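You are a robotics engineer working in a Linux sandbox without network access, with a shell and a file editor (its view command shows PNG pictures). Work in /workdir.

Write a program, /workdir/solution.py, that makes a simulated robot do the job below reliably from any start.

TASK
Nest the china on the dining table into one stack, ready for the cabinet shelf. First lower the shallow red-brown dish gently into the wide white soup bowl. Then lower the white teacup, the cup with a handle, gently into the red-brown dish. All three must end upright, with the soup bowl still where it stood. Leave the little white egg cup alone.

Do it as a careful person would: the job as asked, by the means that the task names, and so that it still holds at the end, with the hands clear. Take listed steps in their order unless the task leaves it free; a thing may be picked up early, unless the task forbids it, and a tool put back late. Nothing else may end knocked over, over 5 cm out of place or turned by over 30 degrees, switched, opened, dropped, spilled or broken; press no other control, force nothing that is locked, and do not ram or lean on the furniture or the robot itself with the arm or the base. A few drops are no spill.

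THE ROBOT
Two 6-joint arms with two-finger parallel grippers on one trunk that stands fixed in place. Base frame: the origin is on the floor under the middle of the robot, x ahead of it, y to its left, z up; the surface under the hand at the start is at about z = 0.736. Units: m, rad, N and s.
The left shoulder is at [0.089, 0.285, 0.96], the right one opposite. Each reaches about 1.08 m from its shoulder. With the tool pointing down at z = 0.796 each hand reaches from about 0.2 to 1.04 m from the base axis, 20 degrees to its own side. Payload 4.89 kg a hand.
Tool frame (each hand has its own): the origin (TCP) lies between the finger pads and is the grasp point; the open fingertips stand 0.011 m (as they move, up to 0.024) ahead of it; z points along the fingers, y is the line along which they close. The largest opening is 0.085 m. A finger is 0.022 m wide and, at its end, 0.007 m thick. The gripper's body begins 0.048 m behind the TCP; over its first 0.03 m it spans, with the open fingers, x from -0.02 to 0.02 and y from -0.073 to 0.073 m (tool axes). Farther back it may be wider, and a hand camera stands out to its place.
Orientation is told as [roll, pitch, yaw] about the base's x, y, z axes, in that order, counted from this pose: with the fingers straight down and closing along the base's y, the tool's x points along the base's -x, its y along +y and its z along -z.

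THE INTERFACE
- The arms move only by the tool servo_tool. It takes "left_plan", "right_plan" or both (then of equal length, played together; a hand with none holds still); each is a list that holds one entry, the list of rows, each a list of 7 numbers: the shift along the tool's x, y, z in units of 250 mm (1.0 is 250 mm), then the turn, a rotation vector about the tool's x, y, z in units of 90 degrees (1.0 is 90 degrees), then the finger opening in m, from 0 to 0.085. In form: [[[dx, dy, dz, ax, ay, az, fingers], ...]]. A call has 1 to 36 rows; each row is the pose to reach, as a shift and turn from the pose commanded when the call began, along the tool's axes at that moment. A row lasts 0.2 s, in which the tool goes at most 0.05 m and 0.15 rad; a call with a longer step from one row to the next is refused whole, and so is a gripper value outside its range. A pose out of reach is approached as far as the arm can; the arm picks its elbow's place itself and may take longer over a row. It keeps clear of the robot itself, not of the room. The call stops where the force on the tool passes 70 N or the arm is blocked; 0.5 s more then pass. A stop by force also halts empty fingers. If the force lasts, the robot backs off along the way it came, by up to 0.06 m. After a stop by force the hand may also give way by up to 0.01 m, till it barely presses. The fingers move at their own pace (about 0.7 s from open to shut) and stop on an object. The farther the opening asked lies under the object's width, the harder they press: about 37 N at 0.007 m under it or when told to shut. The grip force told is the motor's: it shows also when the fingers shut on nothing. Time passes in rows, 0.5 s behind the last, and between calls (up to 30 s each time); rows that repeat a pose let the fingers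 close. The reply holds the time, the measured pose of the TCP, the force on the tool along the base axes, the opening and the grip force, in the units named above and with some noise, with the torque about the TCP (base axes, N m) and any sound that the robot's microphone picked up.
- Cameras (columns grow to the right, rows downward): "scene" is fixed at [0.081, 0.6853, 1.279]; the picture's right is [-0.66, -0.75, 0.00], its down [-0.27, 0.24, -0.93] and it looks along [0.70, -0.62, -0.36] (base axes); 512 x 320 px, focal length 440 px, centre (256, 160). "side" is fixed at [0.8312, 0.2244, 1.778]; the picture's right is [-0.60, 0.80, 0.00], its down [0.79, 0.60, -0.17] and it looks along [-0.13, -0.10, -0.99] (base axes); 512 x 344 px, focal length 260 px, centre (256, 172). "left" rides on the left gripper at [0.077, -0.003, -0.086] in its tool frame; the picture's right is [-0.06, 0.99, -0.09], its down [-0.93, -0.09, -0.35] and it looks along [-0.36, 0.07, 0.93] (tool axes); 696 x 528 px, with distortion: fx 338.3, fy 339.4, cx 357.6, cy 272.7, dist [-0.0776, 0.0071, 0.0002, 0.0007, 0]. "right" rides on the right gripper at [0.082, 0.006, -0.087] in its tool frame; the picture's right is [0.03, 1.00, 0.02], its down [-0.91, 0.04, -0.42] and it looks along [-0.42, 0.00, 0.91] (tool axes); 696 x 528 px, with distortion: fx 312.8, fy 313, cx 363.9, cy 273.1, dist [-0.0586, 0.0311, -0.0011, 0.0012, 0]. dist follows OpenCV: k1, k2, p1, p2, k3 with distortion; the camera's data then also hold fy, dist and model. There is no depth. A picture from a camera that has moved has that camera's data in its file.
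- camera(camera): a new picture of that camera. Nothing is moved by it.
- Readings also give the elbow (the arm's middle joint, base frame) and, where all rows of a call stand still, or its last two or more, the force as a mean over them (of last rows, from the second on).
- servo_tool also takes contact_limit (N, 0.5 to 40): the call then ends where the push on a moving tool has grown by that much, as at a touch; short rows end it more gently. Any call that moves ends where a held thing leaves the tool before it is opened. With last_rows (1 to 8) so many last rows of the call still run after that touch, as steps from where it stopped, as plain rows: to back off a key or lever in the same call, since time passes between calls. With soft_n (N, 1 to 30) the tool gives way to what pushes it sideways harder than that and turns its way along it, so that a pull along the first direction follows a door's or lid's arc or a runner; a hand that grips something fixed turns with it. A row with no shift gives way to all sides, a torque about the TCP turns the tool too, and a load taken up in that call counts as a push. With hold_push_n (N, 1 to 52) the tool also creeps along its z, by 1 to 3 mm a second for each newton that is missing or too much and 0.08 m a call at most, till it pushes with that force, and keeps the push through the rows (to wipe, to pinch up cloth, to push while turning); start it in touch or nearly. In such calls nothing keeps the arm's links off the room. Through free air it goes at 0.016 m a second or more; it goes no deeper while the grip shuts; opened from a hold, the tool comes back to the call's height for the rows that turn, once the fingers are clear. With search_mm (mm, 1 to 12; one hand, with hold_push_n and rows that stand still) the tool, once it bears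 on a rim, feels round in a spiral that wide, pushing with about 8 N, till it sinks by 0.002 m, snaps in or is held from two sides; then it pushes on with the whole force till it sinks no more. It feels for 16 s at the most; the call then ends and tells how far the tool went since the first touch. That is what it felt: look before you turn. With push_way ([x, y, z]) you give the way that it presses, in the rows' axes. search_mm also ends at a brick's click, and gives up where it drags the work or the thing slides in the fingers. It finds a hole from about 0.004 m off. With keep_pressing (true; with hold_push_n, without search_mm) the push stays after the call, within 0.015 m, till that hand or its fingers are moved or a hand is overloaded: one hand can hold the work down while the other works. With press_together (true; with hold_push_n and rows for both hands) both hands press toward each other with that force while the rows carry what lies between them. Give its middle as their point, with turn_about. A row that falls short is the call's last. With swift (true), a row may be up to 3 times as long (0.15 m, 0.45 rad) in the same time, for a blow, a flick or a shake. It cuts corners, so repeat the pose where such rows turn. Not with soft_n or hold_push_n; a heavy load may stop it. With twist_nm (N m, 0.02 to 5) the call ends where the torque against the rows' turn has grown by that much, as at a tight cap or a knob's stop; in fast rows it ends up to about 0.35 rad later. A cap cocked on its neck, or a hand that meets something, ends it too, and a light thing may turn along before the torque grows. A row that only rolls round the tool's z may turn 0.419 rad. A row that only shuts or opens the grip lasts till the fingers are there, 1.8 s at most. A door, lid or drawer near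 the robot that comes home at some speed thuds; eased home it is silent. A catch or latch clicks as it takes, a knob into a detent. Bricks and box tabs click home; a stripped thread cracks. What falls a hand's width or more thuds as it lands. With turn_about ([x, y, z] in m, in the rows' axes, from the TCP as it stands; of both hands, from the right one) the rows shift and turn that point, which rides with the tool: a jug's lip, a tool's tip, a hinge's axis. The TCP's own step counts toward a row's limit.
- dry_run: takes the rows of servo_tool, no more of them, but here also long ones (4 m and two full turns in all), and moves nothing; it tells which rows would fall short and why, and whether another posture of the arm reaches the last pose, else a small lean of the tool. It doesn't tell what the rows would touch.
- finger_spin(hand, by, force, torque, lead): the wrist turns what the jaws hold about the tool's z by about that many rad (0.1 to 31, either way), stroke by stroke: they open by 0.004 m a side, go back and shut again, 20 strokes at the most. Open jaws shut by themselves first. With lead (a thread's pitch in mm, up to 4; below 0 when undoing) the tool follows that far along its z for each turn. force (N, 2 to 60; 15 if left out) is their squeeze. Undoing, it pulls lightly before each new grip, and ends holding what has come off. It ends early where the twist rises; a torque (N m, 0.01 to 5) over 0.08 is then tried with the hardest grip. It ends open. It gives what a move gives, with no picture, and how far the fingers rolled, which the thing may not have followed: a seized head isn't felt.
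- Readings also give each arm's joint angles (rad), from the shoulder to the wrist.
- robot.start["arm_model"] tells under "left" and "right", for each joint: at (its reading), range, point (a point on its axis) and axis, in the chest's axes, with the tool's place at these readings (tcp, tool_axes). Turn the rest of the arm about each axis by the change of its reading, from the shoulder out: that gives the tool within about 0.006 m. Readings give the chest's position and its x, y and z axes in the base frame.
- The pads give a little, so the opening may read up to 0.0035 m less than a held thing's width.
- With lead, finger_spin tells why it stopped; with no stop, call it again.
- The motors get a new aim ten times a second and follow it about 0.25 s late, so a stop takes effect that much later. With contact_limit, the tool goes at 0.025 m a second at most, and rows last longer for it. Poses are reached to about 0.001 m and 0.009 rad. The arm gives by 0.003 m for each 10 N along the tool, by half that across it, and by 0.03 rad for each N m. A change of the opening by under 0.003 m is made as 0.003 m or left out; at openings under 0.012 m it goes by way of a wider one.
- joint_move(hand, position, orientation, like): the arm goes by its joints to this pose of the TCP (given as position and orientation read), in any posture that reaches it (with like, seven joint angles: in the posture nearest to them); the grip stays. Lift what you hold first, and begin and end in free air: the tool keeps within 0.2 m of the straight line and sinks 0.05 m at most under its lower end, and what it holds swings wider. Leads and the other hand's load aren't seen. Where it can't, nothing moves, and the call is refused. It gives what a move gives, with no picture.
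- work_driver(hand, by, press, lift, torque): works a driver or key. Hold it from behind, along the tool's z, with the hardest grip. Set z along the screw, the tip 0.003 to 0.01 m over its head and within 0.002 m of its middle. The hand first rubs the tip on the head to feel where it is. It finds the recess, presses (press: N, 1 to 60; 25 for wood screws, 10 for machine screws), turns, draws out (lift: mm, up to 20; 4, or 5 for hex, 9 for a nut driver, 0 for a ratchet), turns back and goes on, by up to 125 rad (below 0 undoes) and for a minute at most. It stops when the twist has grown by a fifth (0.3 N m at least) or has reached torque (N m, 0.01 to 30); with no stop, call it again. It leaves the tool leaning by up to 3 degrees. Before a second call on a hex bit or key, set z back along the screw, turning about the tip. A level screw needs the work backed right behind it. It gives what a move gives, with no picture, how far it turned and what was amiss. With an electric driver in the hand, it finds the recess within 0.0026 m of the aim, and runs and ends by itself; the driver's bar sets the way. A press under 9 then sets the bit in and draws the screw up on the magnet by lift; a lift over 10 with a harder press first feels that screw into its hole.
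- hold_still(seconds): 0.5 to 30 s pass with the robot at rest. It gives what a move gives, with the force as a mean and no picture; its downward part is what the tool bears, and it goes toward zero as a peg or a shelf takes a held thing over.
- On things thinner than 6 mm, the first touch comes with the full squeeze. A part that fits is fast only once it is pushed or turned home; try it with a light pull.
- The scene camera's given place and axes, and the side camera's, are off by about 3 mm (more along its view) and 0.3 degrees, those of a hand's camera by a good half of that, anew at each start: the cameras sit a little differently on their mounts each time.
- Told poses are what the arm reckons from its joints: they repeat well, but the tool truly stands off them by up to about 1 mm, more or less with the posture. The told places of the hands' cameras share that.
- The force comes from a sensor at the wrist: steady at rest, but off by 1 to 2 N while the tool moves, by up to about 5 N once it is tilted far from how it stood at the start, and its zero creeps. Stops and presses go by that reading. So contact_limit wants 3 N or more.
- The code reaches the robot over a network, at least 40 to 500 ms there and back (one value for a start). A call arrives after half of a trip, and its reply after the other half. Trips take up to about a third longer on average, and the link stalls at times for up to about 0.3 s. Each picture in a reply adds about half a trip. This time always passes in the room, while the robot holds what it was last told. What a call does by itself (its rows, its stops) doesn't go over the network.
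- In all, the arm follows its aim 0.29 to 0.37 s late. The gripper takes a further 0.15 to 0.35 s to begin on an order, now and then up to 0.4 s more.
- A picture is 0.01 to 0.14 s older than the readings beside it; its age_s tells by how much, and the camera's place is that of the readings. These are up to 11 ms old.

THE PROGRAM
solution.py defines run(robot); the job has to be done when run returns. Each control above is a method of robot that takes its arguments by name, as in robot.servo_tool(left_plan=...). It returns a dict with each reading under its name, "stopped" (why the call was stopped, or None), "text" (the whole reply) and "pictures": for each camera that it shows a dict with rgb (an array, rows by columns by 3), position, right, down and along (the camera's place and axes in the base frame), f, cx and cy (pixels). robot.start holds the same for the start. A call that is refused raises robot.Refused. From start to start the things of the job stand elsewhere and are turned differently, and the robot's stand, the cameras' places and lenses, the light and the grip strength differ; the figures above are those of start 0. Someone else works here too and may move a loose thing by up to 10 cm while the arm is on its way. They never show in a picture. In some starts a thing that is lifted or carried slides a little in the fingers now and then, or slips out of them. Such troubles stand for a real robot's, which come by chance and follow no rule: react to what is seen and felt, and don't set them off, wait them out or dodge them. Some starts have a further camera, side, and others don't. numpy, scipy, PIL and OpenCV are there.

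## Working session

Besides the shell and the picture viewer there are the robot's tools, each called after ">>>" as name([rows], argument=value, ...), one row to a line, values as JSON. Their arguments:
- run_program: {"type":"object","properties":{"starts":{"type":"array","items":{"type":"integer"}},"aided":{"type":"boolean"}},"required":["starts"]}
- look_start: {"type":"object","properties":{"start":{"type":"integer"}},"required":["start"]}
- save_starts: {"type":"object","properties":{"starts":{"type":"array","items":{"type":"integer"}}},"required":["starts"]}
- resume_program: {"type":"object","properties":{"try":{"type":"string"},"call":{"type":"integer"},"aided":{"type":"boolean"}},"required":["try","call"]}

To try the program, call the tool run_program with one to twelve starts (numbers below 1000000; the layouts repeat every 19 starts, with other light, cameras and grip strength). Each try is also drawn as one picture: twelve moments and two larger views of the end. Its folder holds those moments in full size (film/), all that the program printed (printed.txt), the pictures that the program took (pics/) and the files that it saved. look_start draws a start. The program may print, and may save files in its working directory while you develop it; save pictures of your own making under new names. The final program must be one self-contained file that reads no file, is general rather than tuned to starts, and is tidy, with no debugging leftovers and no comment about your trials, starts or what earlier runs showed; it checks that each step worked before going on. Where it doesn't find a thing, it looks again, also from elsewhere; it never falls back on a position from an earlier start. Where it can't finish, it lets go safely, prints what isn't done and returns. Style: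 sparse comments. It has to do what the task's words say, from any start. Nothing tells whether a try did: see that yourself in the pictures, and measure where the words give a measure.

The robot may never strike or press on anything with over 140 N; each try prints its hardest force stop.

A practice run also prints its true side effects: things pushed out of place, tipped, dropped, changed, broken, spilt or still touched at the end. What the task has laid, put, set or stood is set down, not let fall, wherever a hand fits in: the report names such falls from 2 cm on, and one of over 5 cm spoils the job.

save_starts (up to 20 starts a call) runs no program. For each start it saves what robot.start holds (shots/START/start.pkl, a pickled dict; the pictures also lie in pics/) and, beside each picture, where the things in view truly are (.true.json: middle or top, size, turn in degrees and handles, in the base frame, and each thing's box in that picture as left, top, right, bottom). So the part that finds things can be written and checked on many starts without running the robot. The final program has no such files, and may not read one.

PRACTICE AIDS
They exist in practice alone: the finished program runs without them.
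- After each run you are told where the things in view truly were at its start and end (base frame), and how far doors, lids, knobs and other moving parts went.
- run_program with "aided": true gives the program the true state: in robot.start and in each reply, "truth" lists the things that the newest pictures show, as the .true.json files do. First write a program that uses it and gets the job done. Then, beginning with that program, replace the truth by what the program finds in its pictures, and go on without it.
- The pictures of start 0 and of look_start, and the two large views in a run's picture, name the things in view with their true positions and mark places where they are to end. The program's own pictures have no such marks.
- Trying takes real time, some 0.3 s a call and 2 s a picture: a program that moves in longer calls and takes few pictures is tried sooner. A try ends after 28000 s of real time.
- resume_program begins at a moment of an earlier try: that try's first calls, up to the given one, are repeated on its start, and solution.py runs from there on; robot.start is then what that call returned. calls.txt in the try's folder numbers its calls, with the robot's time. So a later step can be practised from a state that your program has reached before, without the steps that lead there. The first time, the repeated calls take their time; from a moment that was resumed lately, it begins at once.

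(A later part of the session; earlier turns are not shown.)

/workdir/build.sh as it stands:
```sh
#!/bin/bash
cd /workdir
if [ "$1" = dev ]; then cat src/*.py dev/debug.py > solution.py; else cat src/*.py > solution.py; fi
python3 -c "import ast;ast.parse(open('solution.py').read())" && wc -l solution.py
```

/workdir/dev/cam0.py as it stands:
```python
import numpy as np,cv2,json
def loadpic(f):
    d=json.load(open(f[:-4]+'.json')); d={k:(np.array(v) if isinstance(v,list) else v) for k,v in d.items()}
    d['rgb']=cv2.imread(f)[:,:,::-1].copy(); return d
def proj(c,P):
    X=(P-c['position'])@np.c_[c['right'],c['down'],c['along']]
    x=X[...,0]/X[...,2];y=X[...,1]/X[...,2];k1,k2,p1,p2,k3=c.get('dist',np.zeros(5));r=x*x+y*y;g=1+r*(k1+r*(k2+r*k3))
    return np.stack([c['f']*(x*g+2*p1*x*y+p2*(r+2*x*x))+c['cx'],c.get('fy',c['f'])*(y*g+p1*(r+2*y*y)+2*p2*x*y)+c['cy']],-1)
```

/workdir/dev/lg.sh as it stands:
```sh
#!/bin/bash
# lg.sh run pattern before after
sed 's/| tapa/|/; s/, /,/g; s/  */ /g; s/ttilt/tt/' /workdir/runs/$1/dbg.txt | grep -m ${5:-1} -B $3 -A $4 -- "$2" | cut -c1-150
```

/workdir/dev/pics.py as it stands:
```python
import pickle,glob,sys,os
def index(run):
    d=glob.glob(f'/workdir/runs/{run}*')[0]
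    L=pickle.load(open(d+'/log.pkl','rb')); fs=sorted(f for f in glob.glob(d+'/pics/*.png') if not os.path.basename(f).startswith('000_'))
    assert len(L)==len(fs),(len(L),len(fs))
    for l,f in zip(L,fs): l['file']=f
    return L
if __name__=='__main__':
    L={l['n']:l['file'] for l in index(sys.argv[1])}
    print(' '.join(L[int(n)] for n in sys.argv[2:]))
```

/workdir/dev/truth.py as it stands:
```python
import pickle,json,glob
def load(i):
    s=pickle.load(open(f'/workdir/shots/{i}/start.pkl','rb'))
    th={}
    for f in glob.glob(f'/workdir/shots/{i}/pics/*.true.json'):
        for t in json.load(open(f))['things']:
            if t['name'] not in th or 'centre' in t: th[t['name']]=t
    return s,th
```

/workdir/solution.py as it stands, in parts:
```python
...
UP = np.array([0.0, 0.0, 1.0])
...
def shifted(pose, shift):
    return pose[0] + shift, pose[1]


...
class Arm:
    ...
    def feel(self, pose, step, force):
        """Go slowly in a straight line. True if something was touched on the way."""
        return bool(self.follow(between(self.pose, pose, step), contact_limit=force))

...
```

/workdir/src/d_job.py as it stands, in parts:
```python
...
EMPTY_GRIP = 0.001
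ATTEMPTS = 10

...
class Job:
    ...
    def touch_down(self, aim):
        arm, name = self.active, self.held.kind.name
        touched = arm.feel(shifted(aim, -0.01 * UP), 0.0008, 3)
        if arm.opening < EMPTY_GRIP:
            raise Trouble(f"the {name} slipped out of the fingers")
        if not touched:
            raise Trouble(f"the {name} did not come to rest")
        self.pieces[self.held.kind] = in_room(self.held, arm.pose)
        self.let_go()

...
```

```bash
cd /workdir && dev/lg.sh 016_start0 "did not come" 25 14; cat dev/x_fault.py; grep -c survey runs/016_start0/dbg.txt; cat runs/016_start0/printed.txt
```

```text
 fit#61 egg v6 err [ 1.8 -1.3 -1.3] tt 0 tilt 0.0 r 21.5 s 0.48 d [-16.2 9.7 7.9]
inspect_stack #61 t=128.1 r op 0.0851 | [0.666,-0.042,0.753] t0 teac [0.998,0.38,0.767] t0 soup [0.794,0.139,0.762] t0
 fit#68 soup v3 err [-2.1 0.6 0.3] tt 0 tilt 0.0 r 80.4 s 0.61 d [-1.1 1. 4. ]
 fit#68 soup v3 err [-2.1 0.6 0.3] tt 0 tilt 0.0 r 80.3 s 0.61 d [ 0. -0. -0.]
inspect #68 t=156.7 l op 0.0851 | [0.666,-0.042,0.753] t0 teac [0.998,0.38,0.767] t0 soup [0.794,0.139,0.762] t0
 fit#74 dish v3 err [-1.3 1.3 -1.7] tt 0 tilt 0.5 r 71.4 s 0.98 d [-0.7 1.3 2.5]
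 fit#74 dish v3 err [-1.3 1.3 -1.8] tt 0 tilt 0.5 r 71.4 s 0.98 d [ 0. 0. -0.]
plan_grasp #74 t=167.7 l op 0.0851 | [0.666,-0.042,0.753] t0 teac [0.998,0.38,0.767] t0 soup [0.794,0.139,0.762] t0
 grasp left [240. 0.] -1
 fit#76 dish v1 err [-1.7 -0.5 -1.8] tt 0 tilt 0.5 r 71.2 s 0.99 d [-0.4 -1.9 0. ]
 fit#78 dish v1 err [-1.3 -0.3 -1.8] tt 0 tilt 0.5 r 71.6 s 0.94 d [0.5 0.2 0. ]
 fit#81 dish v1 err [-1.2 -0.5 -1.8] tt 0 tilt 0.5 r 71.6 s 0.87 d [ 0. -0.2 0. ]
 grip#82 0.0000 -> 0.0038 f 33.7 | [0.672,-0.049,0.758] t6 teac [0.998,0.38,0.767] t0 soup [0.794,0.139,0.762] t0
place #83 t=187.0 l op 0.0035 | [0.675,-0.045,0.827] t5 teac [0.998,0.38,0.767] t0 soup [0.794,0.139,0.762] t0
check_hold #83 t=187.0 l op 0.0035 | [0.675,-0.045,0.827] t5 teac [0.998,0.38,0.767] t0 soup [0.794,0.139,0.762] t0
 fit#84 dish v1 err [-3.3 -3.6 -0.3] tt 5 tilt 4.4 r 71.0 s 0.93 d [ 4.9 -6. -3.8]
check_hold #86 t=190.9 l op 0.0038 | [0.705,0.003,0.83] t4 teac [0.998,0.38,0.767] t0 soup [0.794,0.139,0.762] t0
 fit#87 dish v1 err [-1.6 -1.6 -0.7] tt 4 tilt 3.8 r 71.0 s 0.93 d [ 1.9 3.2 -6.3]
sight_seat #89 t=195.9 l op 0.0038 | [0.794,0.141,0.833] t1 teac [0.998,0.38,0.767] t0 soup [0.794,0.139,0.762] t0
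check_hold #89 t=195.9 l op 0.0038 | [0.794,0.141,0.833] t1 teac [0.998,0.38,0.767] t0 soup [0.794,0.139,0.762] t0
 fit#90 dish v1 err [ 0.2 1.1 -3.1] tt 1 tilt 0.9 r 71.1 s 0.97 d [ 2.5 2.7 -1.9]
 fit#90 soup v1 err [-3.7 -2. 0.3] tt 0 tilt 0.0 r 80.5 s 0.70 d [-1.6 -2.6 0. ]
check_hold #92 t=200.2 l op 0.0038 | [0.794,0.141,0.811] t1 teac [0.998,0.38,0.767] t0 soup [0.794,0.139,0.762] t0
 fit#93 dish v1 err [ 0.6 1.7 -2.8] tt 1 tilt 0.2 r 71.4 s 0.97 d [ 0. 0.1 -0.5]
 fit#93 soup v1 err [-4.6 -2.2 0.3] tt 0 tilt 0.0 r 80.0 s 0.72 d [-0.9 -0.2 0. ]
Trouble: the dish did not come to rest.
recover #97 t=211.7 l op 0.0038 | [0.793,0.14,0.778] t2 teac [0.998,0.38,0.767] t0 soup [0.793,0.139,0.762] t0
put_back #97 t=211.7 l op 0.0038 | [0.793,0.14,0.778] t2 teac [0.998,0.38,0.767] t0 soup [0.793,0.139,0.762] t0
check_hold #97 t=211.7 l op 0.0038 | [0.793,0.14,0.778] t2 teac [0.998,0.38,0.767] t0 soup [0.793,0.139,0.762] t0
 fit#98 dish v1 err [ 0.9 2.3 -3.8] tt 2 tilt 0.8 r 71.4 s 0.94 d [ 0.2 -0.2 -0.6]
check_hold #100 t=216.5 l op 0.0038 | [0.761,0.095,0.834] t1 teac [0.998,0.38,0.767] t0 soup [0.794,0.139,0.762] t0
 fit#101 dish v1 err [ 1.3 2.4 -3.4] tt 1 tilt 0.2 r 71.3 s 0.96 d [ 0.9 0.5 -0.1]
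check_hold #102 t=220.1 l op 0.0038 | [0.664,-0.044,0.835] t1 teac [0.998,0.38,0.767] t0 soup [0.794,0.139,0.762] t0
 fit#103 dish v1 err [ 0.9 1.9 -3.5] tt 1 tilt 0.6 r 71.5 s 0.94 d [-0.4 0.2 0.2]
 stop 107 stopped in row 2 (left hand): the force on the tool changed by as much as was asked; the commanded pose now li
let_go #107 t=233.7 l op 0.0038 | [0.664,-0.044,0.753] t1 teac [0.998,0.38,0.767] t0 soup [0.794,0.139,0.762] t0
 contact [-128.7 -184.1 -35.4]
 grip#109 0.0125 -> 0.0129 f 0.1 | [0.665,-0.042,0.753] t0 teac [0.998,0.38,0.767] t0 soup [0.794,0.139,0.762] t0
survey #111 t=243.9 l op 0.0129 | [0.665,-0.042,0.753] t0 teac [0.998,0.38,0.767] t0 soup [0.794,0.139,0.762] t0
 fit#122 dish v6 err [-0.3 -1.3 -4.5] tt 0 tilt 2.2 r 70.5 s 0.88 d [ 0.7 -1.3 -1.8]
def _lay(job, az):
    job.failed_grasps = []
    job.inspect(CUP); cup = job.pieces[CUP]; arm = job.arms[0]
    tip = turn(np.radians(62) * np.cross(UP, heading(az))); best = None
    for g in possible_grasps(arm, cup):
        c = job.grasp_cost(cup, g)
        if c > 3: continue
        P = grasp_pose(cup, g); held = in_hand(cup, P)
        if not arm.solve_path(job.approach_poses(cup, g)): continue
        for x in (1.0, 0.97, 0.94, 0.9):
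            A = holding_pose(held, tip @ P[1], np.array([x, 0.27, job.table + 0.062]))
            path = arm.solve_path(between(shifted(P, 0.07 * UP), shifted(A, 0.06 * UP), 0.02) + [A, backed(A, 0.04)])
            if path and min(arm.lowest(q, 0.03) for q in path) > job.table + 0.01 and arm.room(path[-1], 0.03, job.others(CUP)) > 0.01:
                c2 = c + arm.strain(path[-2]) - 10 * x
                if best is None or c2 < best[0]: best = c2, g, A
    _, g, A = best
    job.plan_grasp = lambda p: g
    try: job.pick(CUP)
    finally: del job.plan_grasp
    arm.go(shifted(A, 0.06 * UP)); arm.feel(A, 0.004, 5); job.let_go()

def _drop(job, d):
    arm = job.active; seat = job.seat(job.held)
    job.check_hold()
    path = job.plan_carry(arm, job.held, arm.pose, seat)[1]
    arm.run_through([p for p in path if apart(in_room(job.held, p).centre, seat) >= d])
    arm.set_grip(0.05); arm.go(backed(arm.pose, 0.05)); arm.set_grip(0.0); arm.look()
    print('DROPPED', _state()); raise Trouble('forced drop')
_run0 = _run
def _run(robot):
    x = round(_S['truth']['tapas dish']['centre'][0], 3)
    mode = {0.667: 'A', 0.492: 'B', 0.47: 'C', 0.515: 'E', 0.624: 'D', 0.6: 'F'}[x]; print('MODE', mode)
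    done = set(); place, sight, level = Job.place, Job.sight_seat, Job.level_dish
    def once(k):
        if k in done: return False
        done.add(k); return True
    def place2(self):
        k = self.held.kind
        if mode == 'B' and k is DISH and once(k): _drop(self, 0.075)
        if mode == 'F' and k is DISH and once(k): _drop(self, 0.03)
        if mode == 'C' and k is CUP and once(k): _drop(self, 0.05)
        if mode == 'D' and k is CUP and once(k): _drop(self, 0.02)
        place(self)
    def sight2(self):
        if mode == 'A' and once(self.held.kind): raise Trouble('forced miss')
        sight(self)
    def level2(self):
        level(self)
        if mode == 'E' and once(0):
            _lay(self, np.radians(130)); raise Trouble('laid down')
    Job.place, Job.sight_seat, Job.level_dish = place2, sight2, level2
    _run0(robot)
4
MODE A
Trouble: forced miss.
Trouble: the dish did not come to rest.
Trouble: forced miss.
Done: the dish stands in the soup bowl and the teacup in the dish.
END 594.8 tapa [0.792, 0.139, 0.773] t1 teac [0.798, 0.133, 0.792] t1 soup [0.792, 0.139, 0.762] t0
```

```bash
cd /workdir && cat dev/ed.py && python3 - <<'E'
import sys; sys.path.insert(0,'dev')
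s=open('src/d_job.py').read()
assert s.count("touched = arm.feel(shifted(aim, -0.01 * UP), 0.0008, 3)")==1
s=s.replace("touched = arm.feel(shifted(aim, -0.01 * UP), 0.0008, 3)","touched = arm.feel(shifted(aim, -0.02 * UP), 0.0008, 3)")
open('src/d_job.py','w').write(s)
E
./build.sh dev && cat dev/x_fault.py >> solution.py && sed -i 's/^ATTEMPTS = 10/ATTEMPTS = 5/' solution.py; grep -n "Trouble\|survey\|^END" runs/016_start0/dbg.txt | cut -c1-60
```

```text
class Ed:
    def __init__(e,f): e.f='/workdir/src/'+f; e.s=open(e.f).read()
    def rep(e,a,b):
        assert e.s.count(a)==1,(a,e.s.count(a)); e.s=e.s.replace(a,b); e.save()
    def sub(e,start,end,new):
        i=e.s.index(start); j=e.s.index(end,i) if end else len(e.s); e.s=e.s[:i]+new+e.s[j:]; e.save()
    def save(e): open(e.f,'w').write(e.s)
1217 solution.py
2:survey #0 t=0.0  | tapa [0.667, -0.042, 0.753] t0 teac [0.
29:Trouble: forced miss.
42:survey #50 t=109.0 l op 0.0129 | tapa [0.666, -0.042, 0.7
76:Trouble: the dish did not come to rest.
89:survey #111 t=243.9 l op 0.0129 | tapa [0.665, -0.042, 0.
161:Trouble: forced miss.
174:survey #218 t=468.0 l op 0.0241 | tapa [0.792, 0.139, 0.
223:END 594.8 tapa [0.792, 0.139, 0.773] t1 teac [0.798, 0.1
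```

>>> run_program(starts=[1,2,4,6,9], aided=true)

```text
start 1: the program ran to its end; ended at 497 s after 232 calls; force stops 0; side effects: none; picture: runs/017_start1/film.png
truly, at the start (base frame, m): tapas dish middle [0.492, -0.118, 0.762], turned 138.0 degrees; soup bowl top [0.823, 0.085, 0.75], turned 54.0 degrees; teacup middle [1.039, 0.13, 0.776], turned 57.0 degrees; terracotta dish top [0.492, -0.118, 0.75], turned 138.0 degrees
truly, at the end (base frame, m): tapas dish middle [0.821, 0.087, 0.783], turned 141.0 degrees; soup bowl top [0.822, 0.087, 0.75], turned 50.0 degrees; teacup middle [0.826, 0.098, 0.802], turned 59.0 degrees; terracotta dish top [0.821, 0.088, 0.771], turned 141.0 degrees
MODE B
DROPPED tapa [0.737, 0.034, 0.793] t50 teac [1.039, 0.13, 0.776] t0 soup [0.823, 0.085, 0.771] t0
Trouble: forced drop.
Trouble: the dish has moved.
Trouble: the dish does not stand in the soup bowl.
Trouble: the teacup has moved.
Done: the dish stands in the soup bowl and the teacup in the dish.
END 497.0 tapa [0.821, 0.087, 0.783] t1 teac [0.826, 0.098, 0.802] t1 soup [0.822, 0.087, 0.771] t0

start 2: the program ran to its end; ended at 518 s after 224 calls; force stops 0; side effects: teacup tipped; picture: runs/017_start2/film.png
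truly, at the start (base frame, m): tapas dish middle [0.47, -0.083, 0.754], turned 127.0 degrees; soup bowl top [0.809, 0.079, 0.742], turned 51.0 degrees; teacup middle [1.096, 0.319, 0.768], turned 112.0 degrees; terracotta dish top [0.47, -0.083, 0.742], turned 127.0 degrees; soup bowl middle [0.809, 0.079, 0.763], turned 51.0 degrees
truly, at the end (base frame, m): tapas dish middle [0.809, 0.077, 0.775], turned 141.0 degrees; soup bowl top [0.808, 0.077, 0.742], turned 51.0 degrees; teacup middle [0.815, 0.107, 0.802], turned 116.0 degrees; terracotta dish top [0.809, 0.077, 0.763], turned 141.0 degrees
MODE C
Trouble: the dish has moved.
DROPPED tapa [0.807, 0.076, 0.775] t10 teac [0.817, 0.108, 0.797] t48 soup [0.81, 0.079, 0.763] t0
Trouble: forced drop.
Trouble: the teacup is not where it was expected.
Trouble: there is no clear way to the teacup's rim.
Trouble: a piece stands out of reach.
Not done: the teacup is not known to stand in the dish.
END 518.0 tapa [0.809, 0.077, 0.775] t2 teac [0.815, 0.107, 0.802] t60 soup [0.808, 0.077, 0.763] t0

start 4: the program ran to its end; ended at 377 s after 175 calls; force stops 0; side effects: none; picture: runs/017_start4/film.png
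truly, at the start (base frame, m): tapas dish middle [0.515, -0.123, 0.758], turned -27.0 degrees; soup bowl top [0.796, 0.138, 0.746], turned 67.0 degrees; teacup middle [1.002, 0.224, 0.772], turned 47.0 degrees; terracotta dish top [0.515, -0.123, 0.746], turned -27.0 degrees; soup bowl middle [0.796, 0.138, 0.767], turned 67.0 degrees
truly, at the end (base frame, m): tapas dish middle [0.796, 0.138, 0.78], turned -24.0 degrees; soup bowl top [0.796, 0.139, 0.746], turned 67.0 degrees; teacup middle [0.805, 0.146, 0.798], turned 56.0 degrees; terracotta dish top [0.795, 0.137, 0.768], turned -24.0 degrees
MODE E
Trouble: the dish has moved.
Trouble: laid down.
Done: the dish stands in the soup bowl and the teacup in the dish.
END 377.1 tapa [0.796, 0.138, 0.78] t3 teac [0.805, 0.146, 0.798] t3 soup [0.796, 0.139, 0.767] t0

start 6: the program ran to its end; ended at 440 s after 172 calls; force stops 0; side effects: teacup tipped; picture: runs/017_start6/film.png
truly, at the start (base frame, m): tapas dish middle [0.624, 0.04, 0.752], turned 18.0 degrees; soup bowl top [0.847, 0.075, 0.74], turned 20.0 degrees; teacup middle [0.956, -0.089, 0.766], turned 89.0 degrees; terracotta dish top [0.624, 0.04, 0.74], turned 18.0 degrees; soup bowl middle [0.847, 0.075, 0.761], turned 20.0 degrees; egg cup middle [0.881, -0.155, 0.757], turned -32.0 degrees
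truly, at the end (base frame, m): tapas dish middle [0.847, 0.073, 0.774], turned 19.0 degrees; soup bowl top [0.844, 0.075, 0.74], turned 19.0 degrees; teacup middle [0.843, 0.062, 0.793], turned 82.0 degrees; terracotta dish top [0.848, 0.072, 0.762], turned 19.0 degrees
MODE D
DROPPED tapa [0.843, 0.08, 0.774] t12 teac [0.843, 0.063, 0.789] t51 soup [0.844, 0.075, 0.761] t0
Trouble: forced drop.
Trouble: there is no clear way to the dish's rim.
Trouble: there is no clear way to the dish's rim.
Trouble: there is no clear way to the dish's rim.
Trouble: there is no clear way to the dish's rim.
Not done: the teacup is not known to stand in the dish.
END 440.3 tapa [0.847, 0.073, 0.774] t8 teac [0.843, 0.062, 0.793] t65 soup [0.844, 0.075, 0.761] t0

start 9: the program ran to its end; ended at 269 s after 133 calls; force stops 0; side effects: none; picture: runs/017_start9/film.png
truly, at the start (base frame, m): tapas dish middle [0.6, -0.013, 0.756], turned 65.0 degrees; soup bowl top [0.757, 0.157, 0.743], turned 60.0 degrees; teacup middle [0.955, 0.42, 0.77], turned 51.0 degrees; terracotta dish top [0.6, -0.013, 0.743], turned 65.0 degrees; soup bowl middle [0.757, 0.157, 0.764], turned 60.0 degrees
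truly, at the end (base frame, m): tapas dish middle [0.759, 0.159, 0.777], turned 65.0 degrees; soup bowl top [0.759, 0.158, 0.743], turned 59.0 degrees; teacup middle [0.768, 0.164, 0.796], turned 40.0 degrees; terracotta dish top [0.759, 0.159, 0.765], turned 65.0 degrees
MODE F
Trouble: the dish has moved.
DROPPED tapa [0.761, 0.157, 0.777] t6 teac [0.955, 0.42, 0.77] t0 soup [0.759, 0.158, 0.764] t0
Trouble: forced drop.
Done: the dish stands in the soup bowl and the teacup in the dish.
END 268.8 tapa [0.759, 0.159, 0.777] t1 teac [0.768, 0.164, 0.796] t1 soup [0.759, 0.158, 0.764] t0
```

```bash
cd /workdir; ./build.sh; awk 'length>105{print FILENAME":"FNR": "length}' src/*.py; python3 -m pyflakes solution.py 2>&1 | head; ls runs/017_start2 runs/017_start2/film | head -40
```

```text
1130 solution.py
src/b_vision.py:119: 107
src/b_vision.py:156: 109
src/b_vision.py:218: 110
src/c_arm.py:100: 106
src/d_job.py:129: 121
src/d_job.py:157: 113
src/d_job.py:161: 110
src/d_job.py:181: 112
src/d_job.py:209: 106
src/d_job.py:252: 112
src/d_job.py:271: 110
src/d_job.py:343: 106
src/d_job.py:362: 112
src/d_job.py:371: 111
python3.13: No module named pyflakes
runs/017_start2:
calls.txt
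dbg.txt
film
film.png
log.pkl
pics
printed.txt
solution.py

runs/017_start2/film:
00_0s.png
01_33s.png
02_60s.png
03_80s.png
04_109s.png
05_140s.png
06_183s.png
07_234s.png
08_280s.png
09_341s.png
10_424s.png
11_518s.png
```

>>> run_program(starts=[100])

```text
start 100: the program ran to its end; ended at 298 s after 136 calls; force stops 0; side effects: none; picture: runs/018_start100/film.png
truly, at the start (base frame, m): tapas dish middle [0.67, -0.118, 0.753], turned 57.0 degrees; soup bowl top [0.842, 0.049, 0.741], turned 27.0 degrees; teacup middle [1.001, -0.029, 0.767], turned 131.0 degrees; terracotta dish top [0.67, -0.118, 0.741], turned 57.0 degrees
truly, at the end (base frame, m): tapas dish middle [0.842, 0.05, 0.774], turned 59.0 degrees; soup bowl top [0.841, 0.05, 0.741], turned 27.0 degrees; teacup middle [0.835, 0.057, 0.793], turned 120.0 degrees; terracotta dish top [0.842, 0.049, 0.762], turned 59.0 degrees
Trouble: the dish has moved.
Done: the dish stands in the soup bowl and the teacup in the dish.
```

View /workdir/runs/018_start100/film.png

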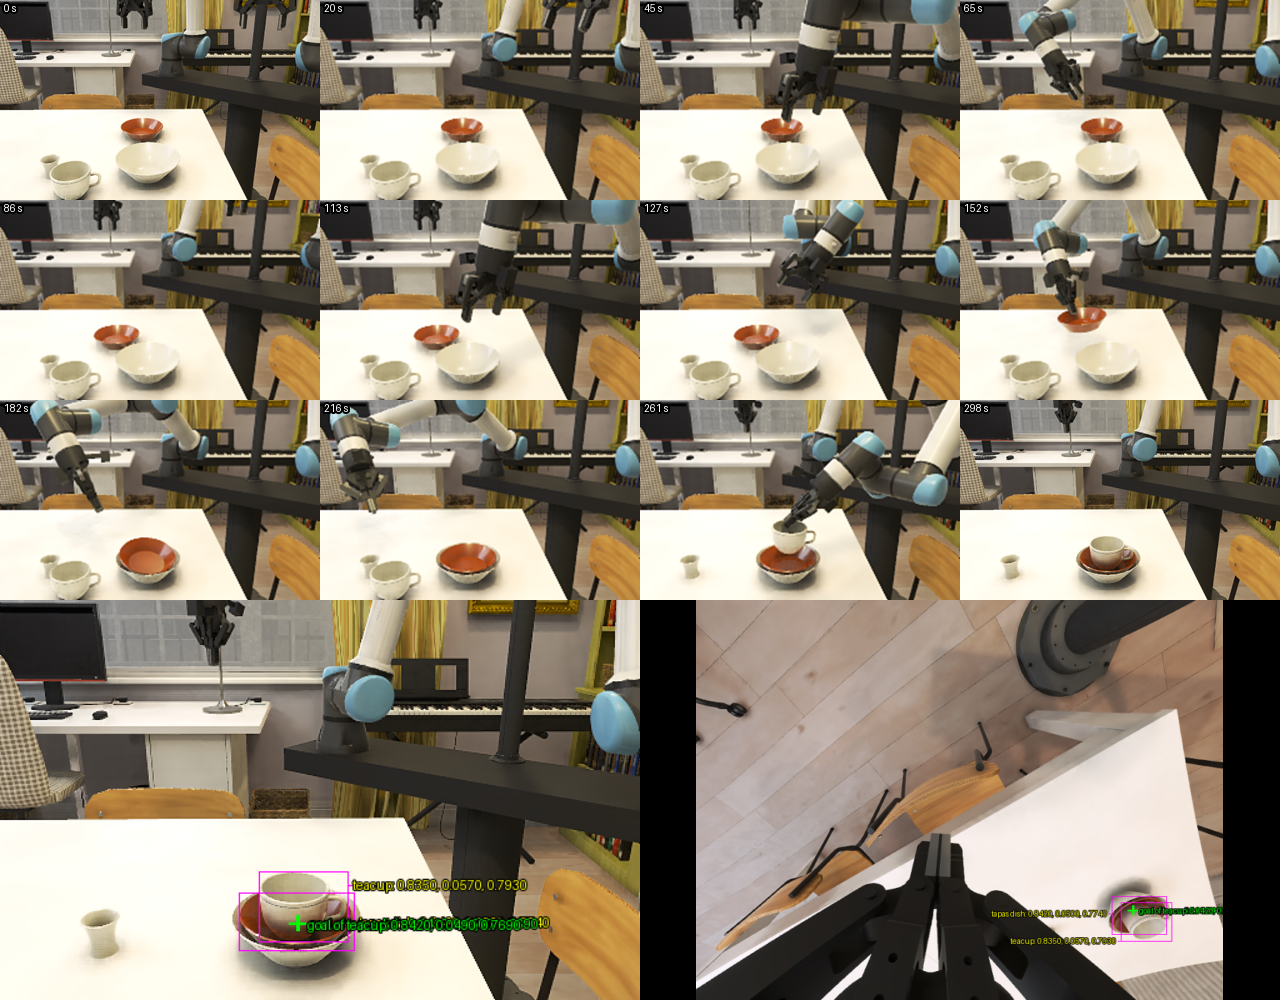

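>>> run_program(starts=[101,102,103,104,105,106,107,108,109,110,111,112])

```text
start 101: the program ran to its end; ended at 208 s after 106 calls; force stops 0; side effects: none; picture: runs/019_start101/film.png
truly, at the start (base frame, m): tapas dish middle [0.624, 0.04, 0.752], turned 18.0 degrees; soup bowl top [0.847, 0.075, 0.74], turned 20.0 degrees; teacup middle [0.956, -0.089, 0.766], turned 89.0 degrees; terracotta dish top [0.624, 0.04, 0.74], turned 18.0 degrees; egg cup middle [0.881, -0.155, 0.757], turned -32.0 degrees; soup bowl middle [0.847, 0.075, 0.761], turned 20.0 degrees
truly, at the end (base frame, m): tapas dish middle [0.846, 0.076, 0.774], turned 19.0 degrees; soup bowl top [0.845, 0.076, 0.74], turned 19.0 degrees; teacup middle [0.843, 0.086, 0.793], turned 94.0 degrees; terracotta dish top [0.846, 0.076, 0.762], turned 19.0 degrees
Done: the dish stands in the soup bowl and the teacup in the dish.

start 102: the program ran to its end; ended at 206 s after 105 calls; force stops 0; side effects: none; picture: runs/019_start102/film.png
truly, at the start (base frame, m): tapas dish middle [0.483, -0.155, 0.76], turned 33.0 degrees; soup bowl top [0.795, 0.104, 0.748], turned 50.0 degrees; teacup middle [1.029, 0.186, 0.774], turned 58.0 degrees; terracotta dish top [0.483, -0.155, 0.748], turned 33.0 degrees; soup bowl middle [0.795, 0.104, 0.769], turned 50.0 degrees
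truly, at the end (base frame, m): tapas dish middle [0.795, 0.1, 0.781], turned 42.0 degrees; soup bowl top [0.795, 0.1, 0.748], turned 50.0 degrees; teacup middle [0.801, 0.109, 0.8], turned 54.0 degrees; terracotta dish top [0.795, 0.1, 0.769], turned 42.0 degrees
Done: the dish stands in the soup bowl and the teacup in the dish.

start 103: the program ran to its end; ended at 268 s after 136 calls; force stops 0; side effects: none; picture: runs/019_start103/film.png
truly, at the start (base frame, m): tapas dish middle [0.426, -0.133, 0.752], turned 42.0 degrees; soup bowl top [0.778, 0.076, 0.74], turned 35.0 degrees; teacup middle [0.998, 0.136, 0.766], turned 36.0 degrees; terracotta dish top [0.426, -0.133, 0.74], turned 42.0 degrees; soup bowl middle [0.778, 0.076, 0.761], turned 35.0 degrees; egg cup middle [0.941, -0.102, 0.758], turned 99.0 degrees
truly, at the end (base frame, m): tapas dish middle [0.779, 0.077, 0.773], turned 47.0 degrees; soup bowl top [0.778, 0.077, 0.74], turned 36.0 degrees; teacup middle [0.786, 0.079, 0.792], turned 35.0 degrees; terracotta dish top [0.779, 0.077, 0.761], turned 47.0 degrees
Trouble: the dish has moved.
Done: the dish stands in the soup bowl and the teacup in the dish.

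start 104: the program ran to its end; ended at 235 s after 130 calls; force stops 0; side effects: none; picture: runs/019_start104/film.png
truly, at the start (base frame, m): tapas dish middle [0.6, -0.013, 0.756], turned 65.0 degrees; soup bowl top [0.757, 0.157, 0.743], turned 60.0 degrees; teacup middle [0.955, 0.42, 0.77], turned 51.0 degrees; terracotta dish top [0.6, -0.013, 0.743], turned 65.0 degrees; soup bowl middle [0.757, 0.157, 0.764], turned 60.0 degrees
truly, at the end (base frame, m): tapas dish middle [0.755, 0.155, 0.777], turned 66.0 degrees; soup bowl top [0.754, 0.155, 0.743], turned 60.0 degrees; teacup middle [0.759, 0.164, 0.796], turned 53.0 degrees; terracotta dish top [0.755, 0.156, 0.765], turned 66.0 degrees
Trouble: the dish has moved.
Done: the dish stands in the soup bowl and the teacup in the dish.

start 105: the program ran to its end; ended at 207 s after 109 calls; force stops 0; side effects: none; picture: runs/019_start105/film.png
truly, at the start (base frame, m): tapas dish middle [0.48, -0.155, 0.759], turned 18.0 degrees; soup bowl top [0.842, 0.06, 0.747], turned 24.0 degrees; teacup middle [1.029, -0.013, 0.773], turned -62.0 degrees; terracotta dish top [0.48, -0.155, 0.747], turned 18.0 degrees
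truly, at the end (base frame, m): tapas dish middle [0.842, 0.06, 0.781], turned 19.0 degrees; soup bowl top [0.842, 0.059, 0.747], turned 24.0 degrees; teacup middle [0.85, 0.051, 0.799], turned -66.0 degrees; terracotta dish top [0.843, 0.061, 0.768], turned 19.0 degrees
Done: the dish stands in the soup bowl and the teacup in the dish.

start 106: the program ran to its end; ended at 198 s after 106 calls; force stops 0; side effects: none; picture: runs/019_start106/film.png
truly, at the start (base frame, m): tapas dish middle [0.426, -0.139, 0.764], turned 122.0 degrees; soup bowl top [0.776, 0.1, 0.752], turned 26.0 degrees; teacup middle [0.981, 0.38, 0.778], turned -170.0 degrees; terracotta dish top [0.426, -0.139, 0.752], turned 122.0 degrees; soup bowl middle [0.776, 0.1, 0.773], turned 26.0 degrees
truly, at the end (base frame, m): tapas dish middle [0.772, 0.104, 0.786], turned 119.0 degrees; soup bowl top [0.772, 0.104, 0.752], turned 27.0 degrees; teacup middle [0.76, 0.106, 0.804], turned -168.0 degrees; terracotta dish top [0.773, 0.104, 0.774], turned 119.0 degrees
Done: the dish stands in the soup bowl and the teacup in the dish.

start 107: the program ran to its end; ended at 854 s after 328 calls; force stops 0; side effects: none; picture: runs/019_start107/film.png
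truly, at the start (base frame, m): tapas dish middle [0.669, -0.094, 0.755], turned 32.0 degrees; soup bowl top [0.82, 0.067, 0.743], turned 41.0 degrees; teacup middle [1.006, 0.015, 0.769], turned -127.0 degrees; terracotta dish top [0.669, -0.094, 0.743], turned 32.0 degrees; soup bowl middle [0.82, 0.067, 0.764], turned 41.0 degrees
truly, at the end (base frame, m): tapas dish middle [0.821, 0.065, 0.776], turned 41.0 degrees; soup bowl top [0.821, 0.066, 0.743], turned 39.0 degrees; teacup middle [1.096, 0.022, 0.769], turned -124.0 degrees; terracotta dish top [0.821, 0.065, 0.764], turned 41.0 degrees
Trouble: the teacup has moved.
Trouble: there was no clear way to take the teacup.
Trouble: there was no clear way to take the teacup.
Trouble: there was no clear way to take the teacup.
Trouble: there was no clear way to take the teacup.
Trouble: there was no clear way to take the teacup.
Trouble: there was no clear way to take the teacup.
Trouble: there was no clear way to take the teacup.
Trouble: there was no clear way to take the teacup.
Trouble: there was no clear way to take the teacup.
Not done: the teacup is not known to stand in the dish.

start 108: the program ran to its end; ended at 113 s after 54 calls; force stops 0; side effects: none; picture: runs/019_start108/film.png
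truly, at the start (base frame, m): tapas dish middle [0.633, 0.049, 0.755], turned 59.0 degrees; soup bowl top [0.759, 0.229, 0.743], turned 42.0 degrees; teacup middle [0.983, 0.534, 0.769], turned 113.0 degrees; terracotta dish top [0.633, 0.049, 0.743], turned 59.0 degrees; soup bowl middle [0.759, 0.229, 0.764], turned 42.0 degrees
truly, at the end (base frame, m): tapas dish middle [0.633, 0.049, 0.755], turned 59.0 degrees; soup bowl top [0.759, 0.229, 0.743], turned 42.0 degrees; teacup middle [0.627, 0.059, 0.774], turned 107.0 degrees; terracotta dish top [0.633, 0.049, 0.743], turned 59.0 degrees
Done: the dish stands in the soup bowl and the teacup in the dish.

start 109: the program ran to its end; ended at 203 s after 105 calls; force stops 0; side effects: none; picture: runs/019_start109/film.png
truly, at the start (base frame, m): tapas dish middle [0.446, -0.093, 0.759], turned 50.0 degrees; soup bowl top [0.803, 0.099, 0.746], turned 51.0 degrees; teacup middle [1.015, 0.154, 0.773], turned 26.0 degrees; terracotta dish top [0.446, -0.093, 0.746], turned 50.0 degrees; soup bowl middle [0.803, 0.099, 0.767], turned 51.0 degrees
truly, at the end (base frame, m): tapas dish middle [0.804, 0.096, 0.779], turned 41.0 degrees; soup bowl top [0.803, 0.096, 0.746], turned 51.0 degrees; teacup middle [0.809, 0.097, 0.798], turned 22.0 degrees; terracotta dish top [0.804, 0.097, 0.767], turned 41.0 degrees
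Done: the dish stands in the soup bowl and the teacup in the dish.

start 110: the program ran to its end; ended at 187 s after 105 calls; force stops 0; side effects: none; picture: runs/019_start110/film.png
truly, at the start (base frame, m): tapas dish middle [0.672, -0.009, 0.758], turned 33.0 degrees; soup bowl top [0.82, 0.182, 0.746], turned 61.0 degrees; teacup middle [1.013, 0.134, 0.772], turned 143.0 degrees; terracotta dish top [0.672, -0.009, 0.746], turned 33.0 degrees; soup bowl middle [0.82, 0.182, 0.767], turned 61.0 degrees
truly, at the end (base frame, m): tapas dish middle [0.821, 0.182, 0.779], turned 31.0 degrees; soup bowl top [0.82, 0.183, 0.746], turned 61.0 degrees; teacup middle [0.809, 0.186, 0.798], turned 141.0 degrees; terracotta dish top [0.821, 0.181, 0.767], turned 31.0 degrees
Done: the dish stands in the soup bowl and the teacup in the dish.

start 111: the program ran to its end; ended at 189 s after 104 calls; force stops 0; side effects: none; picture: runs/019_start111/film.png
truly, at the start (base frame, m): tapas dish middle [0.468, -0.019, 0.763], turned 161.0 degrees; soup bowl top [0.776, 0.232, 0.751], turned 58.0 degrees; teacup middle [0.875, 0.554, 0.777], turned 47.0 degrees; terracotta dish top [0.468, -0.019, 0.751], turned 161.0 degrees; soup bowl middle [0.776, 0.232, 0.772], turned 58.0 degrees
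truly, at the end (base frame, m): tapas dish middle [0.775, 0.233, 0.784], turned 166.0 degrees; soup bowl top [0.776, 0.233, 0.751], turned 57.0 degrees; teacup middle [0.781, 0.243, 0.803], turned 54.0 degrees; terracotta dish top [0.775, 0.233, 0.772], turned 166.0 degrees
Done: the dish stands in the soup bowl and the teacup in the dish.

start 112: the program ran to its end; ended at 204 s after 106 calls; force stops 0; side effects: none; picture: runs/019_start112/film.png
truly, at the start (base frame, m): tapas dish middle [0.473, -0.105, 0.749], turned 7.0 degrees; soup bowl top [0.82, 0.118, 0.737], turned 55.0 degrees; teacup middle [1.034, 0.165, 0.763], turned 57.0 degrees; terracotta dish top [0.473, -0.105, 0.737], turned 7.0 degrees; soup bowl middle [0.82, 0.118, 0.758], turned 55.0 degrees
truly, at the end (base frame, m): tapas dish middle [0.821, 0.116, 0.77], turned 0.0 degrees; soup bowl top [0.821, 0.116, 0.737], turned 54.0 degrees; teacup middle [0.83, 0.129, 0.79], turned 56.0 degrees; terracotta dish top [0.821, 0.116, 0.758], turned 0.0 degrees
Done: the dish stands in the soup bowl and the teacup in the dish.
```

```bash
cd /workdir && cp -r src dev/src_v3; cat dev/off.py; ls runs/019_start108/pics | head -50; head -30 runs/019_start108/calls.txt | cut -c1-120
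```

```text
import sys,time,glob,os; sys.path.insert(0,'/workdir/dev')
exec(''.join(open(f).read() for f in sorted(glob.glob('/workdir/src/*.py'))))
from cam0 import loadpic
from pics import index
np.set_printoptions(precision=1,suppress=True)
NAME={'dish':'tapas dish','soup bowl':'soup bowl','teacup':'teacup','egg cup':'egg cup'}
def tpiece(rec,kind):
    t=rec['truth'].get(NAME[kind.name])
    if not t: return None
    c=np.array(t['centre'],float); c[2]+=t['size'][2]/2-0.001
    h=None
    if kind is CUP: h=heading(np.radians(t['yaw'])); c-=0.012*h
    return Piece(kind,c,UP,kind.radius,handle=h)
def rpose(rec):
    return np.array(rec['pos']),Rotation.from_euler('xyz',rec['ori']).as_matrix()@TOOL_DOWN
def mkview(rec):
    v=View(loadpic(rec['file']))
    if rec['pos'] is not None:
        p,R=rpose(rec)
        for part in gripper_parts(rec['op']): v.hide(part@R.T+p)
    return v
def draw(v,pieces,scale=1):
    im=v.rgb[...,::-1].astype(np.uint8).copy()
    im=cv2.resize(im,None,fx=scale,fy=scale,interpolation=cv2.INTER_CUBIC)
    for p in pieces:
        for rr in ([p.radius,p.radius-p.kind.wall]):
            for x,y in v.project(p.ring(rr,0,36)): cv2.circle(im,(int(round((x+.5)*scale)),int(round((y+.5)*scale))),1,(0,0,255),-1)
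    return im
000_left.json
000_left.png
000_right.json
000_right.png
000_scene.json
000_scene.png
000_side.json
000_side.png
003_right.json
003_right.png
006_right.json
006_right.png
010_left.json
010_left.png
012_left.json
012_left.png
013_scene.json
013_scene.png
014_side.json
014_side.png
017_left.json
017_left.png
019_left.json
019_left.png
022_left.json
022_left.png
024_left.json
024_left.png
027_left.json
027_left.png
030_left.json
030_left.png
033_left.json
033_left.png
035_left.json
035_left.png
039_left.json
039_left.png
042_left.json
042_left.png
046_left.json
046_left.png
048_left.json
048_left.png
052_left.json
052_left.png
062_left.json
062_left.png
065_left.json
065_left.png
1 2.4 s servo_tool
2 4.3 s servo_tool
3 4.5 s camera
4 7.8 s servo_tool
5 8.0 s camera
6 11.6 s servo_tool
7 15.1 s servo_tool
8 15.3 s camera
9 18.5 s servo_tool
10 18.8 s camera
11 19.1 s camera
12 19.5 s camera
13 33.7 s servo_tool
14 33.9 s camera
15 37.1 s servo_tool
16 37.4 s camera
17 39.8 s servo_tool
18 40.0 s camera
19 44.6 s servo_tool
20 44.8 s camera
21 48.0 s servo_tool
22 48.3 s camera
23 52.9 s servo_tool
24 53.1 s camera
25 58.6 s servo_tool
26 58.8 s camera
27 60.7 s servo_tool
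28 61.0 s camera
29 62.4 s servo_tool
30 65.7 s servo_tool
```

View /workdir/runs/019_start108/film.png

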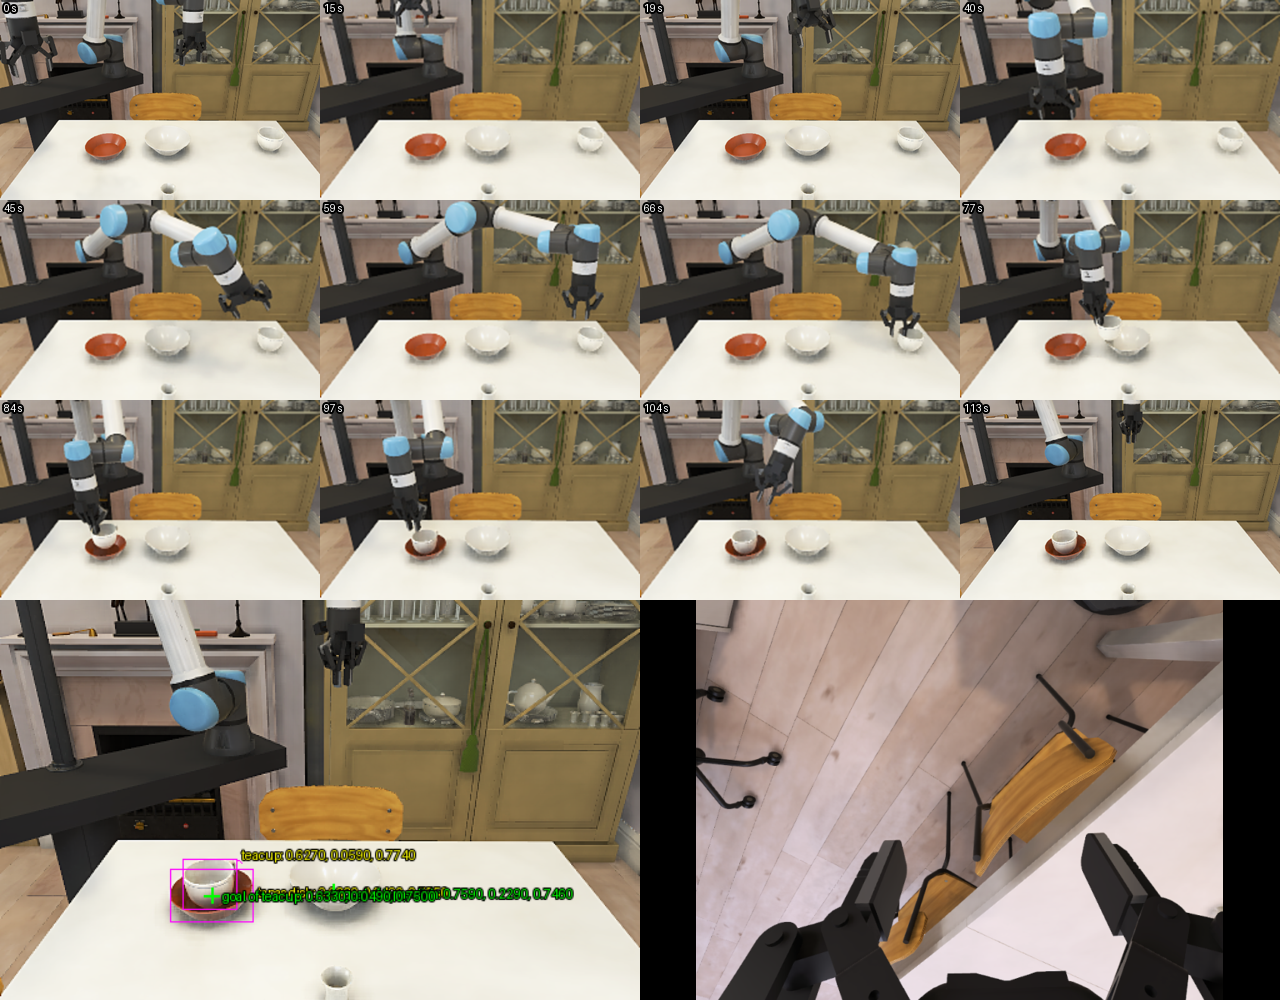

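>>> save_starts(starts=[100,101,102,103,104,105,106,107,108,109,110,111,112])

```text
shots/100: start.pkl, pics/000_scene.true.json, pics/000_right.true.json, pics/000_left.true.json, pics/000_side.true.json
shots/101: start.pkl, pics/000_scene.true.json, pics/000_right.true.json, pics/000_left.true.json, pics/000_side.true.json
shots/102: start.pkl, pics/000_scene.true.json, pics/000_right.true.json, pics/000_left.true.json, pics/000_side.true.json
shots/103: start.pkl, pics/000_scene.true.json, pics/000_right.true.json, pics/000_left.true.json, pics/000_side.true.json
shots/104: start.pkl, pics/000_scene.true.json, pics/000_right.true.json, pics/000_left.true.json, pics/000_side.true.json
shots/105: start.pkl, pics/000_scene.true.json, pics/000_right.true.json, pics/000_left.true.json, pics/000_side.true.json
shots/106: start.pkl, pics/000_scene.true.json, pics/000_right.true.json, pics/000_left.true.json, pics/000_side.true.json
shots/107: start.pkl, pics/000_scene.true.json, pics/000_right.true.json, pics/000_left.true.json, pics/000_side.true.json
shots/108: start.pkl, pics/000_scene.true.json, pics/000_right.true.json, pics/000_left.true.json, pics/000_side.true.json
shots/109: start.pkl, pics/000_scene.true.json, pics/000_right.true.json, pics/000_left.true.json, pics/000_side.true.json
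shots/110: start.pkl, pics/000_scene.true.json, pics/000_right.true.json, pics/000_left.true.json, pics/000_side.true.json
shots/111: start.pkl, pics/000_scene.true.json, pics/000_right.true.json, pics/000_left.true.json, pics/000_side.true.json
shots/112: start.pkl, pics/000_scene.true.json, pics/000_right.true.json, pics/000_left.true.json, pics/000_side.true.json
```

```bash
cd /workdir && cat dev/cam0.py dev/pics.py; cat runs/019_start108/pics/017_left.json; cat dev/t_plan.py; ls dev
```

```text
import numpy as np,cv2,json
def loadpic(f):
    d=json.load(open(f[:-4]+'.json')); d={k:(np.array(v) if isinstance(v,list) else v) for k,v in d.items()}
    d['rgb']=cv2.imread(f)[:,:,::-1].copy(); return d
def proj(c,P):
    X=(P-c['position'])@np.c_[c['right'],c['down'],c['along']]
    x=X[...,0]/X[...,2];y=X[...,1]/X[...,2];k1,k2,p1,p2,k3=c.get('dist',np.zeros(5));r=x*x+y*y;g=1+r*(k1+r*(k2+r*k3))
    return np.stack([c['f']*(x*g+2*p1*x*y+p2*(r+2*x*x))+c['cx'],c.get('fy',c['f'])*(y*g+p1*(r+2*y*y)+2*p2*x*y)+c['cy']],-1)
import pickle,glob,sys,os
def index(run):
    d=glob.glob(f'/workdir/runs/{run}*')[0]
    L=pickle.load(open(d+'/log.pkl','rb')); fs=sorted(f for f in glob.glob(d+'/pics/*.png') if not os.path.basename(f).startswith('000_'))
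    assert len(L)==len(fs),(len(L),len(fs))
    for l,f in zip(L,fs): l['file']=f
    return L
if __name__=='__main__':
    L={l['n']:l['file'] for l in index(sys.argv[1])}
    print(' '.join(L[int(n)] for n in sys.argv[2:]))
{"position": [0.4859, 0.0017, 0.9931], "right": [0.4357, 0.7788, 0.4512], "down": [0.5387, -0.6273, 0.5624], "along": [0.721, -0.002, -0.6929], "f": 322.5, "cx": 334.1, "cy": 269.9, "fy": 322.9, "dist": [-0.1112, 0.0233, 0.0014, 0.0009, 0], "model": "radial", "age_s": 0.033}exec(open('/workdir/dev/off.py').read())
from truth import load
import multiprocessing as mp
class R:
    Refused=Exception
def scene(i):
    s,th=load(i); r=R(); r.start=s; j=Job(r); tz=th['teacup']['foot_top_z'][0]; j.table=tz; j.table_known=True
    for k in (DISH,BOWL,CUP,EGG_CUP):
        t=th.get(NAME[k.name])
        if not t: continue
        c=np.r_[t.get('centre',t.get('top'))[:2],tz+k.height]; h=None
        if k is CUP: h=heading(np.radians(t['yaw'])); c-=.012*h
        j.pieces[k]=Piece(k,c,UP,k.radius,handle=h)
    if EGG_CUP not in j.pieces:
        vs=[View(p) for p in s['pictures'].values()]
        f=[p for p in search(vs,EGG_CUP,[tz+.045],count=12) if all(apart(p.centre,o.centre)>o.radius+.02 for o in j.others())]
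        j.pieces[EGG_CUP]=f[0]
    j.active=j.arms[0]
    return j
def one(i):
    j=scene(i); rnd=np.random.default_rng(i+int(sys.argv[1])); base=dict(j.pieces); out=[]
    for kind in (DISH,CUP)*int(sys.argv[2]):
        j.pieces=dict(base)
        if kind is CUP: j.pieces[DISH]=replace(base[DISH],centre=j.seat(base[DISH]))
        while 1:
            p=replace(base[kind],centre=base[kind].centre+rnd.uniform(.04,.1)*heading(rnd.uniform(0,6.3)))
            if kind is CUP: p.handle=heading(rnd.uniform(0,6.3))
            if all(apart(p.centre,o.centre)>o.radius+p.radius+.005 for o in j.others(kind)) and p.centre[0]<1.11: break
        j.pieces[kind]=p; t=time.time()
        try: g=j.plan_grasp(p); res=f'{g.arm.side} lean {np.degrees(g.lean):.0f} cost {j.grasp_cost(p,g):.1f}'
        except Trouble: res='FAIL'
        nv=[]; j.use=lambda a:None
        for a in j.arms: a.travel=lambda *x:None; a.look=lambda:1
        try: nv=len(j.close_views(p.centre))
        except Trouble: nv='FAILVIEW'
        out.append(f"{i} {kind.name} {p.centre[:2]*100} d {min(apart(p.centre,a.base) for a in j.arms):.2f} gap {min(apart(p.centre,o.centre)-o.radius-p.radius for o in j.others(kind))*1000:.0f} {res} views {nv} {time.time()-t:.1f}s")
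    return out
if __name__=='__main__':
    with mp.Pool(2) as P:
        for o in P.imap(one,range(19)): print('\n'.join(o),flush=True)
cam0.py
cup.sh
debug.py
e1.py
e2.py
e3.py
e4.py
ed.py
kin.py
lg.sh
lib0.py
m_left.png
m_right.png
m_scene.png
m_side.png
mont.py
o.txt
off.py
ov.py
ov2.py
pics.py
reach.py
sheet.py
src_v1
src_v2
src_v3
summ.py
t_plan.py
t_start.py
t_tip.py
truth.py
v.png
x_fault.py
x_tip.py
```

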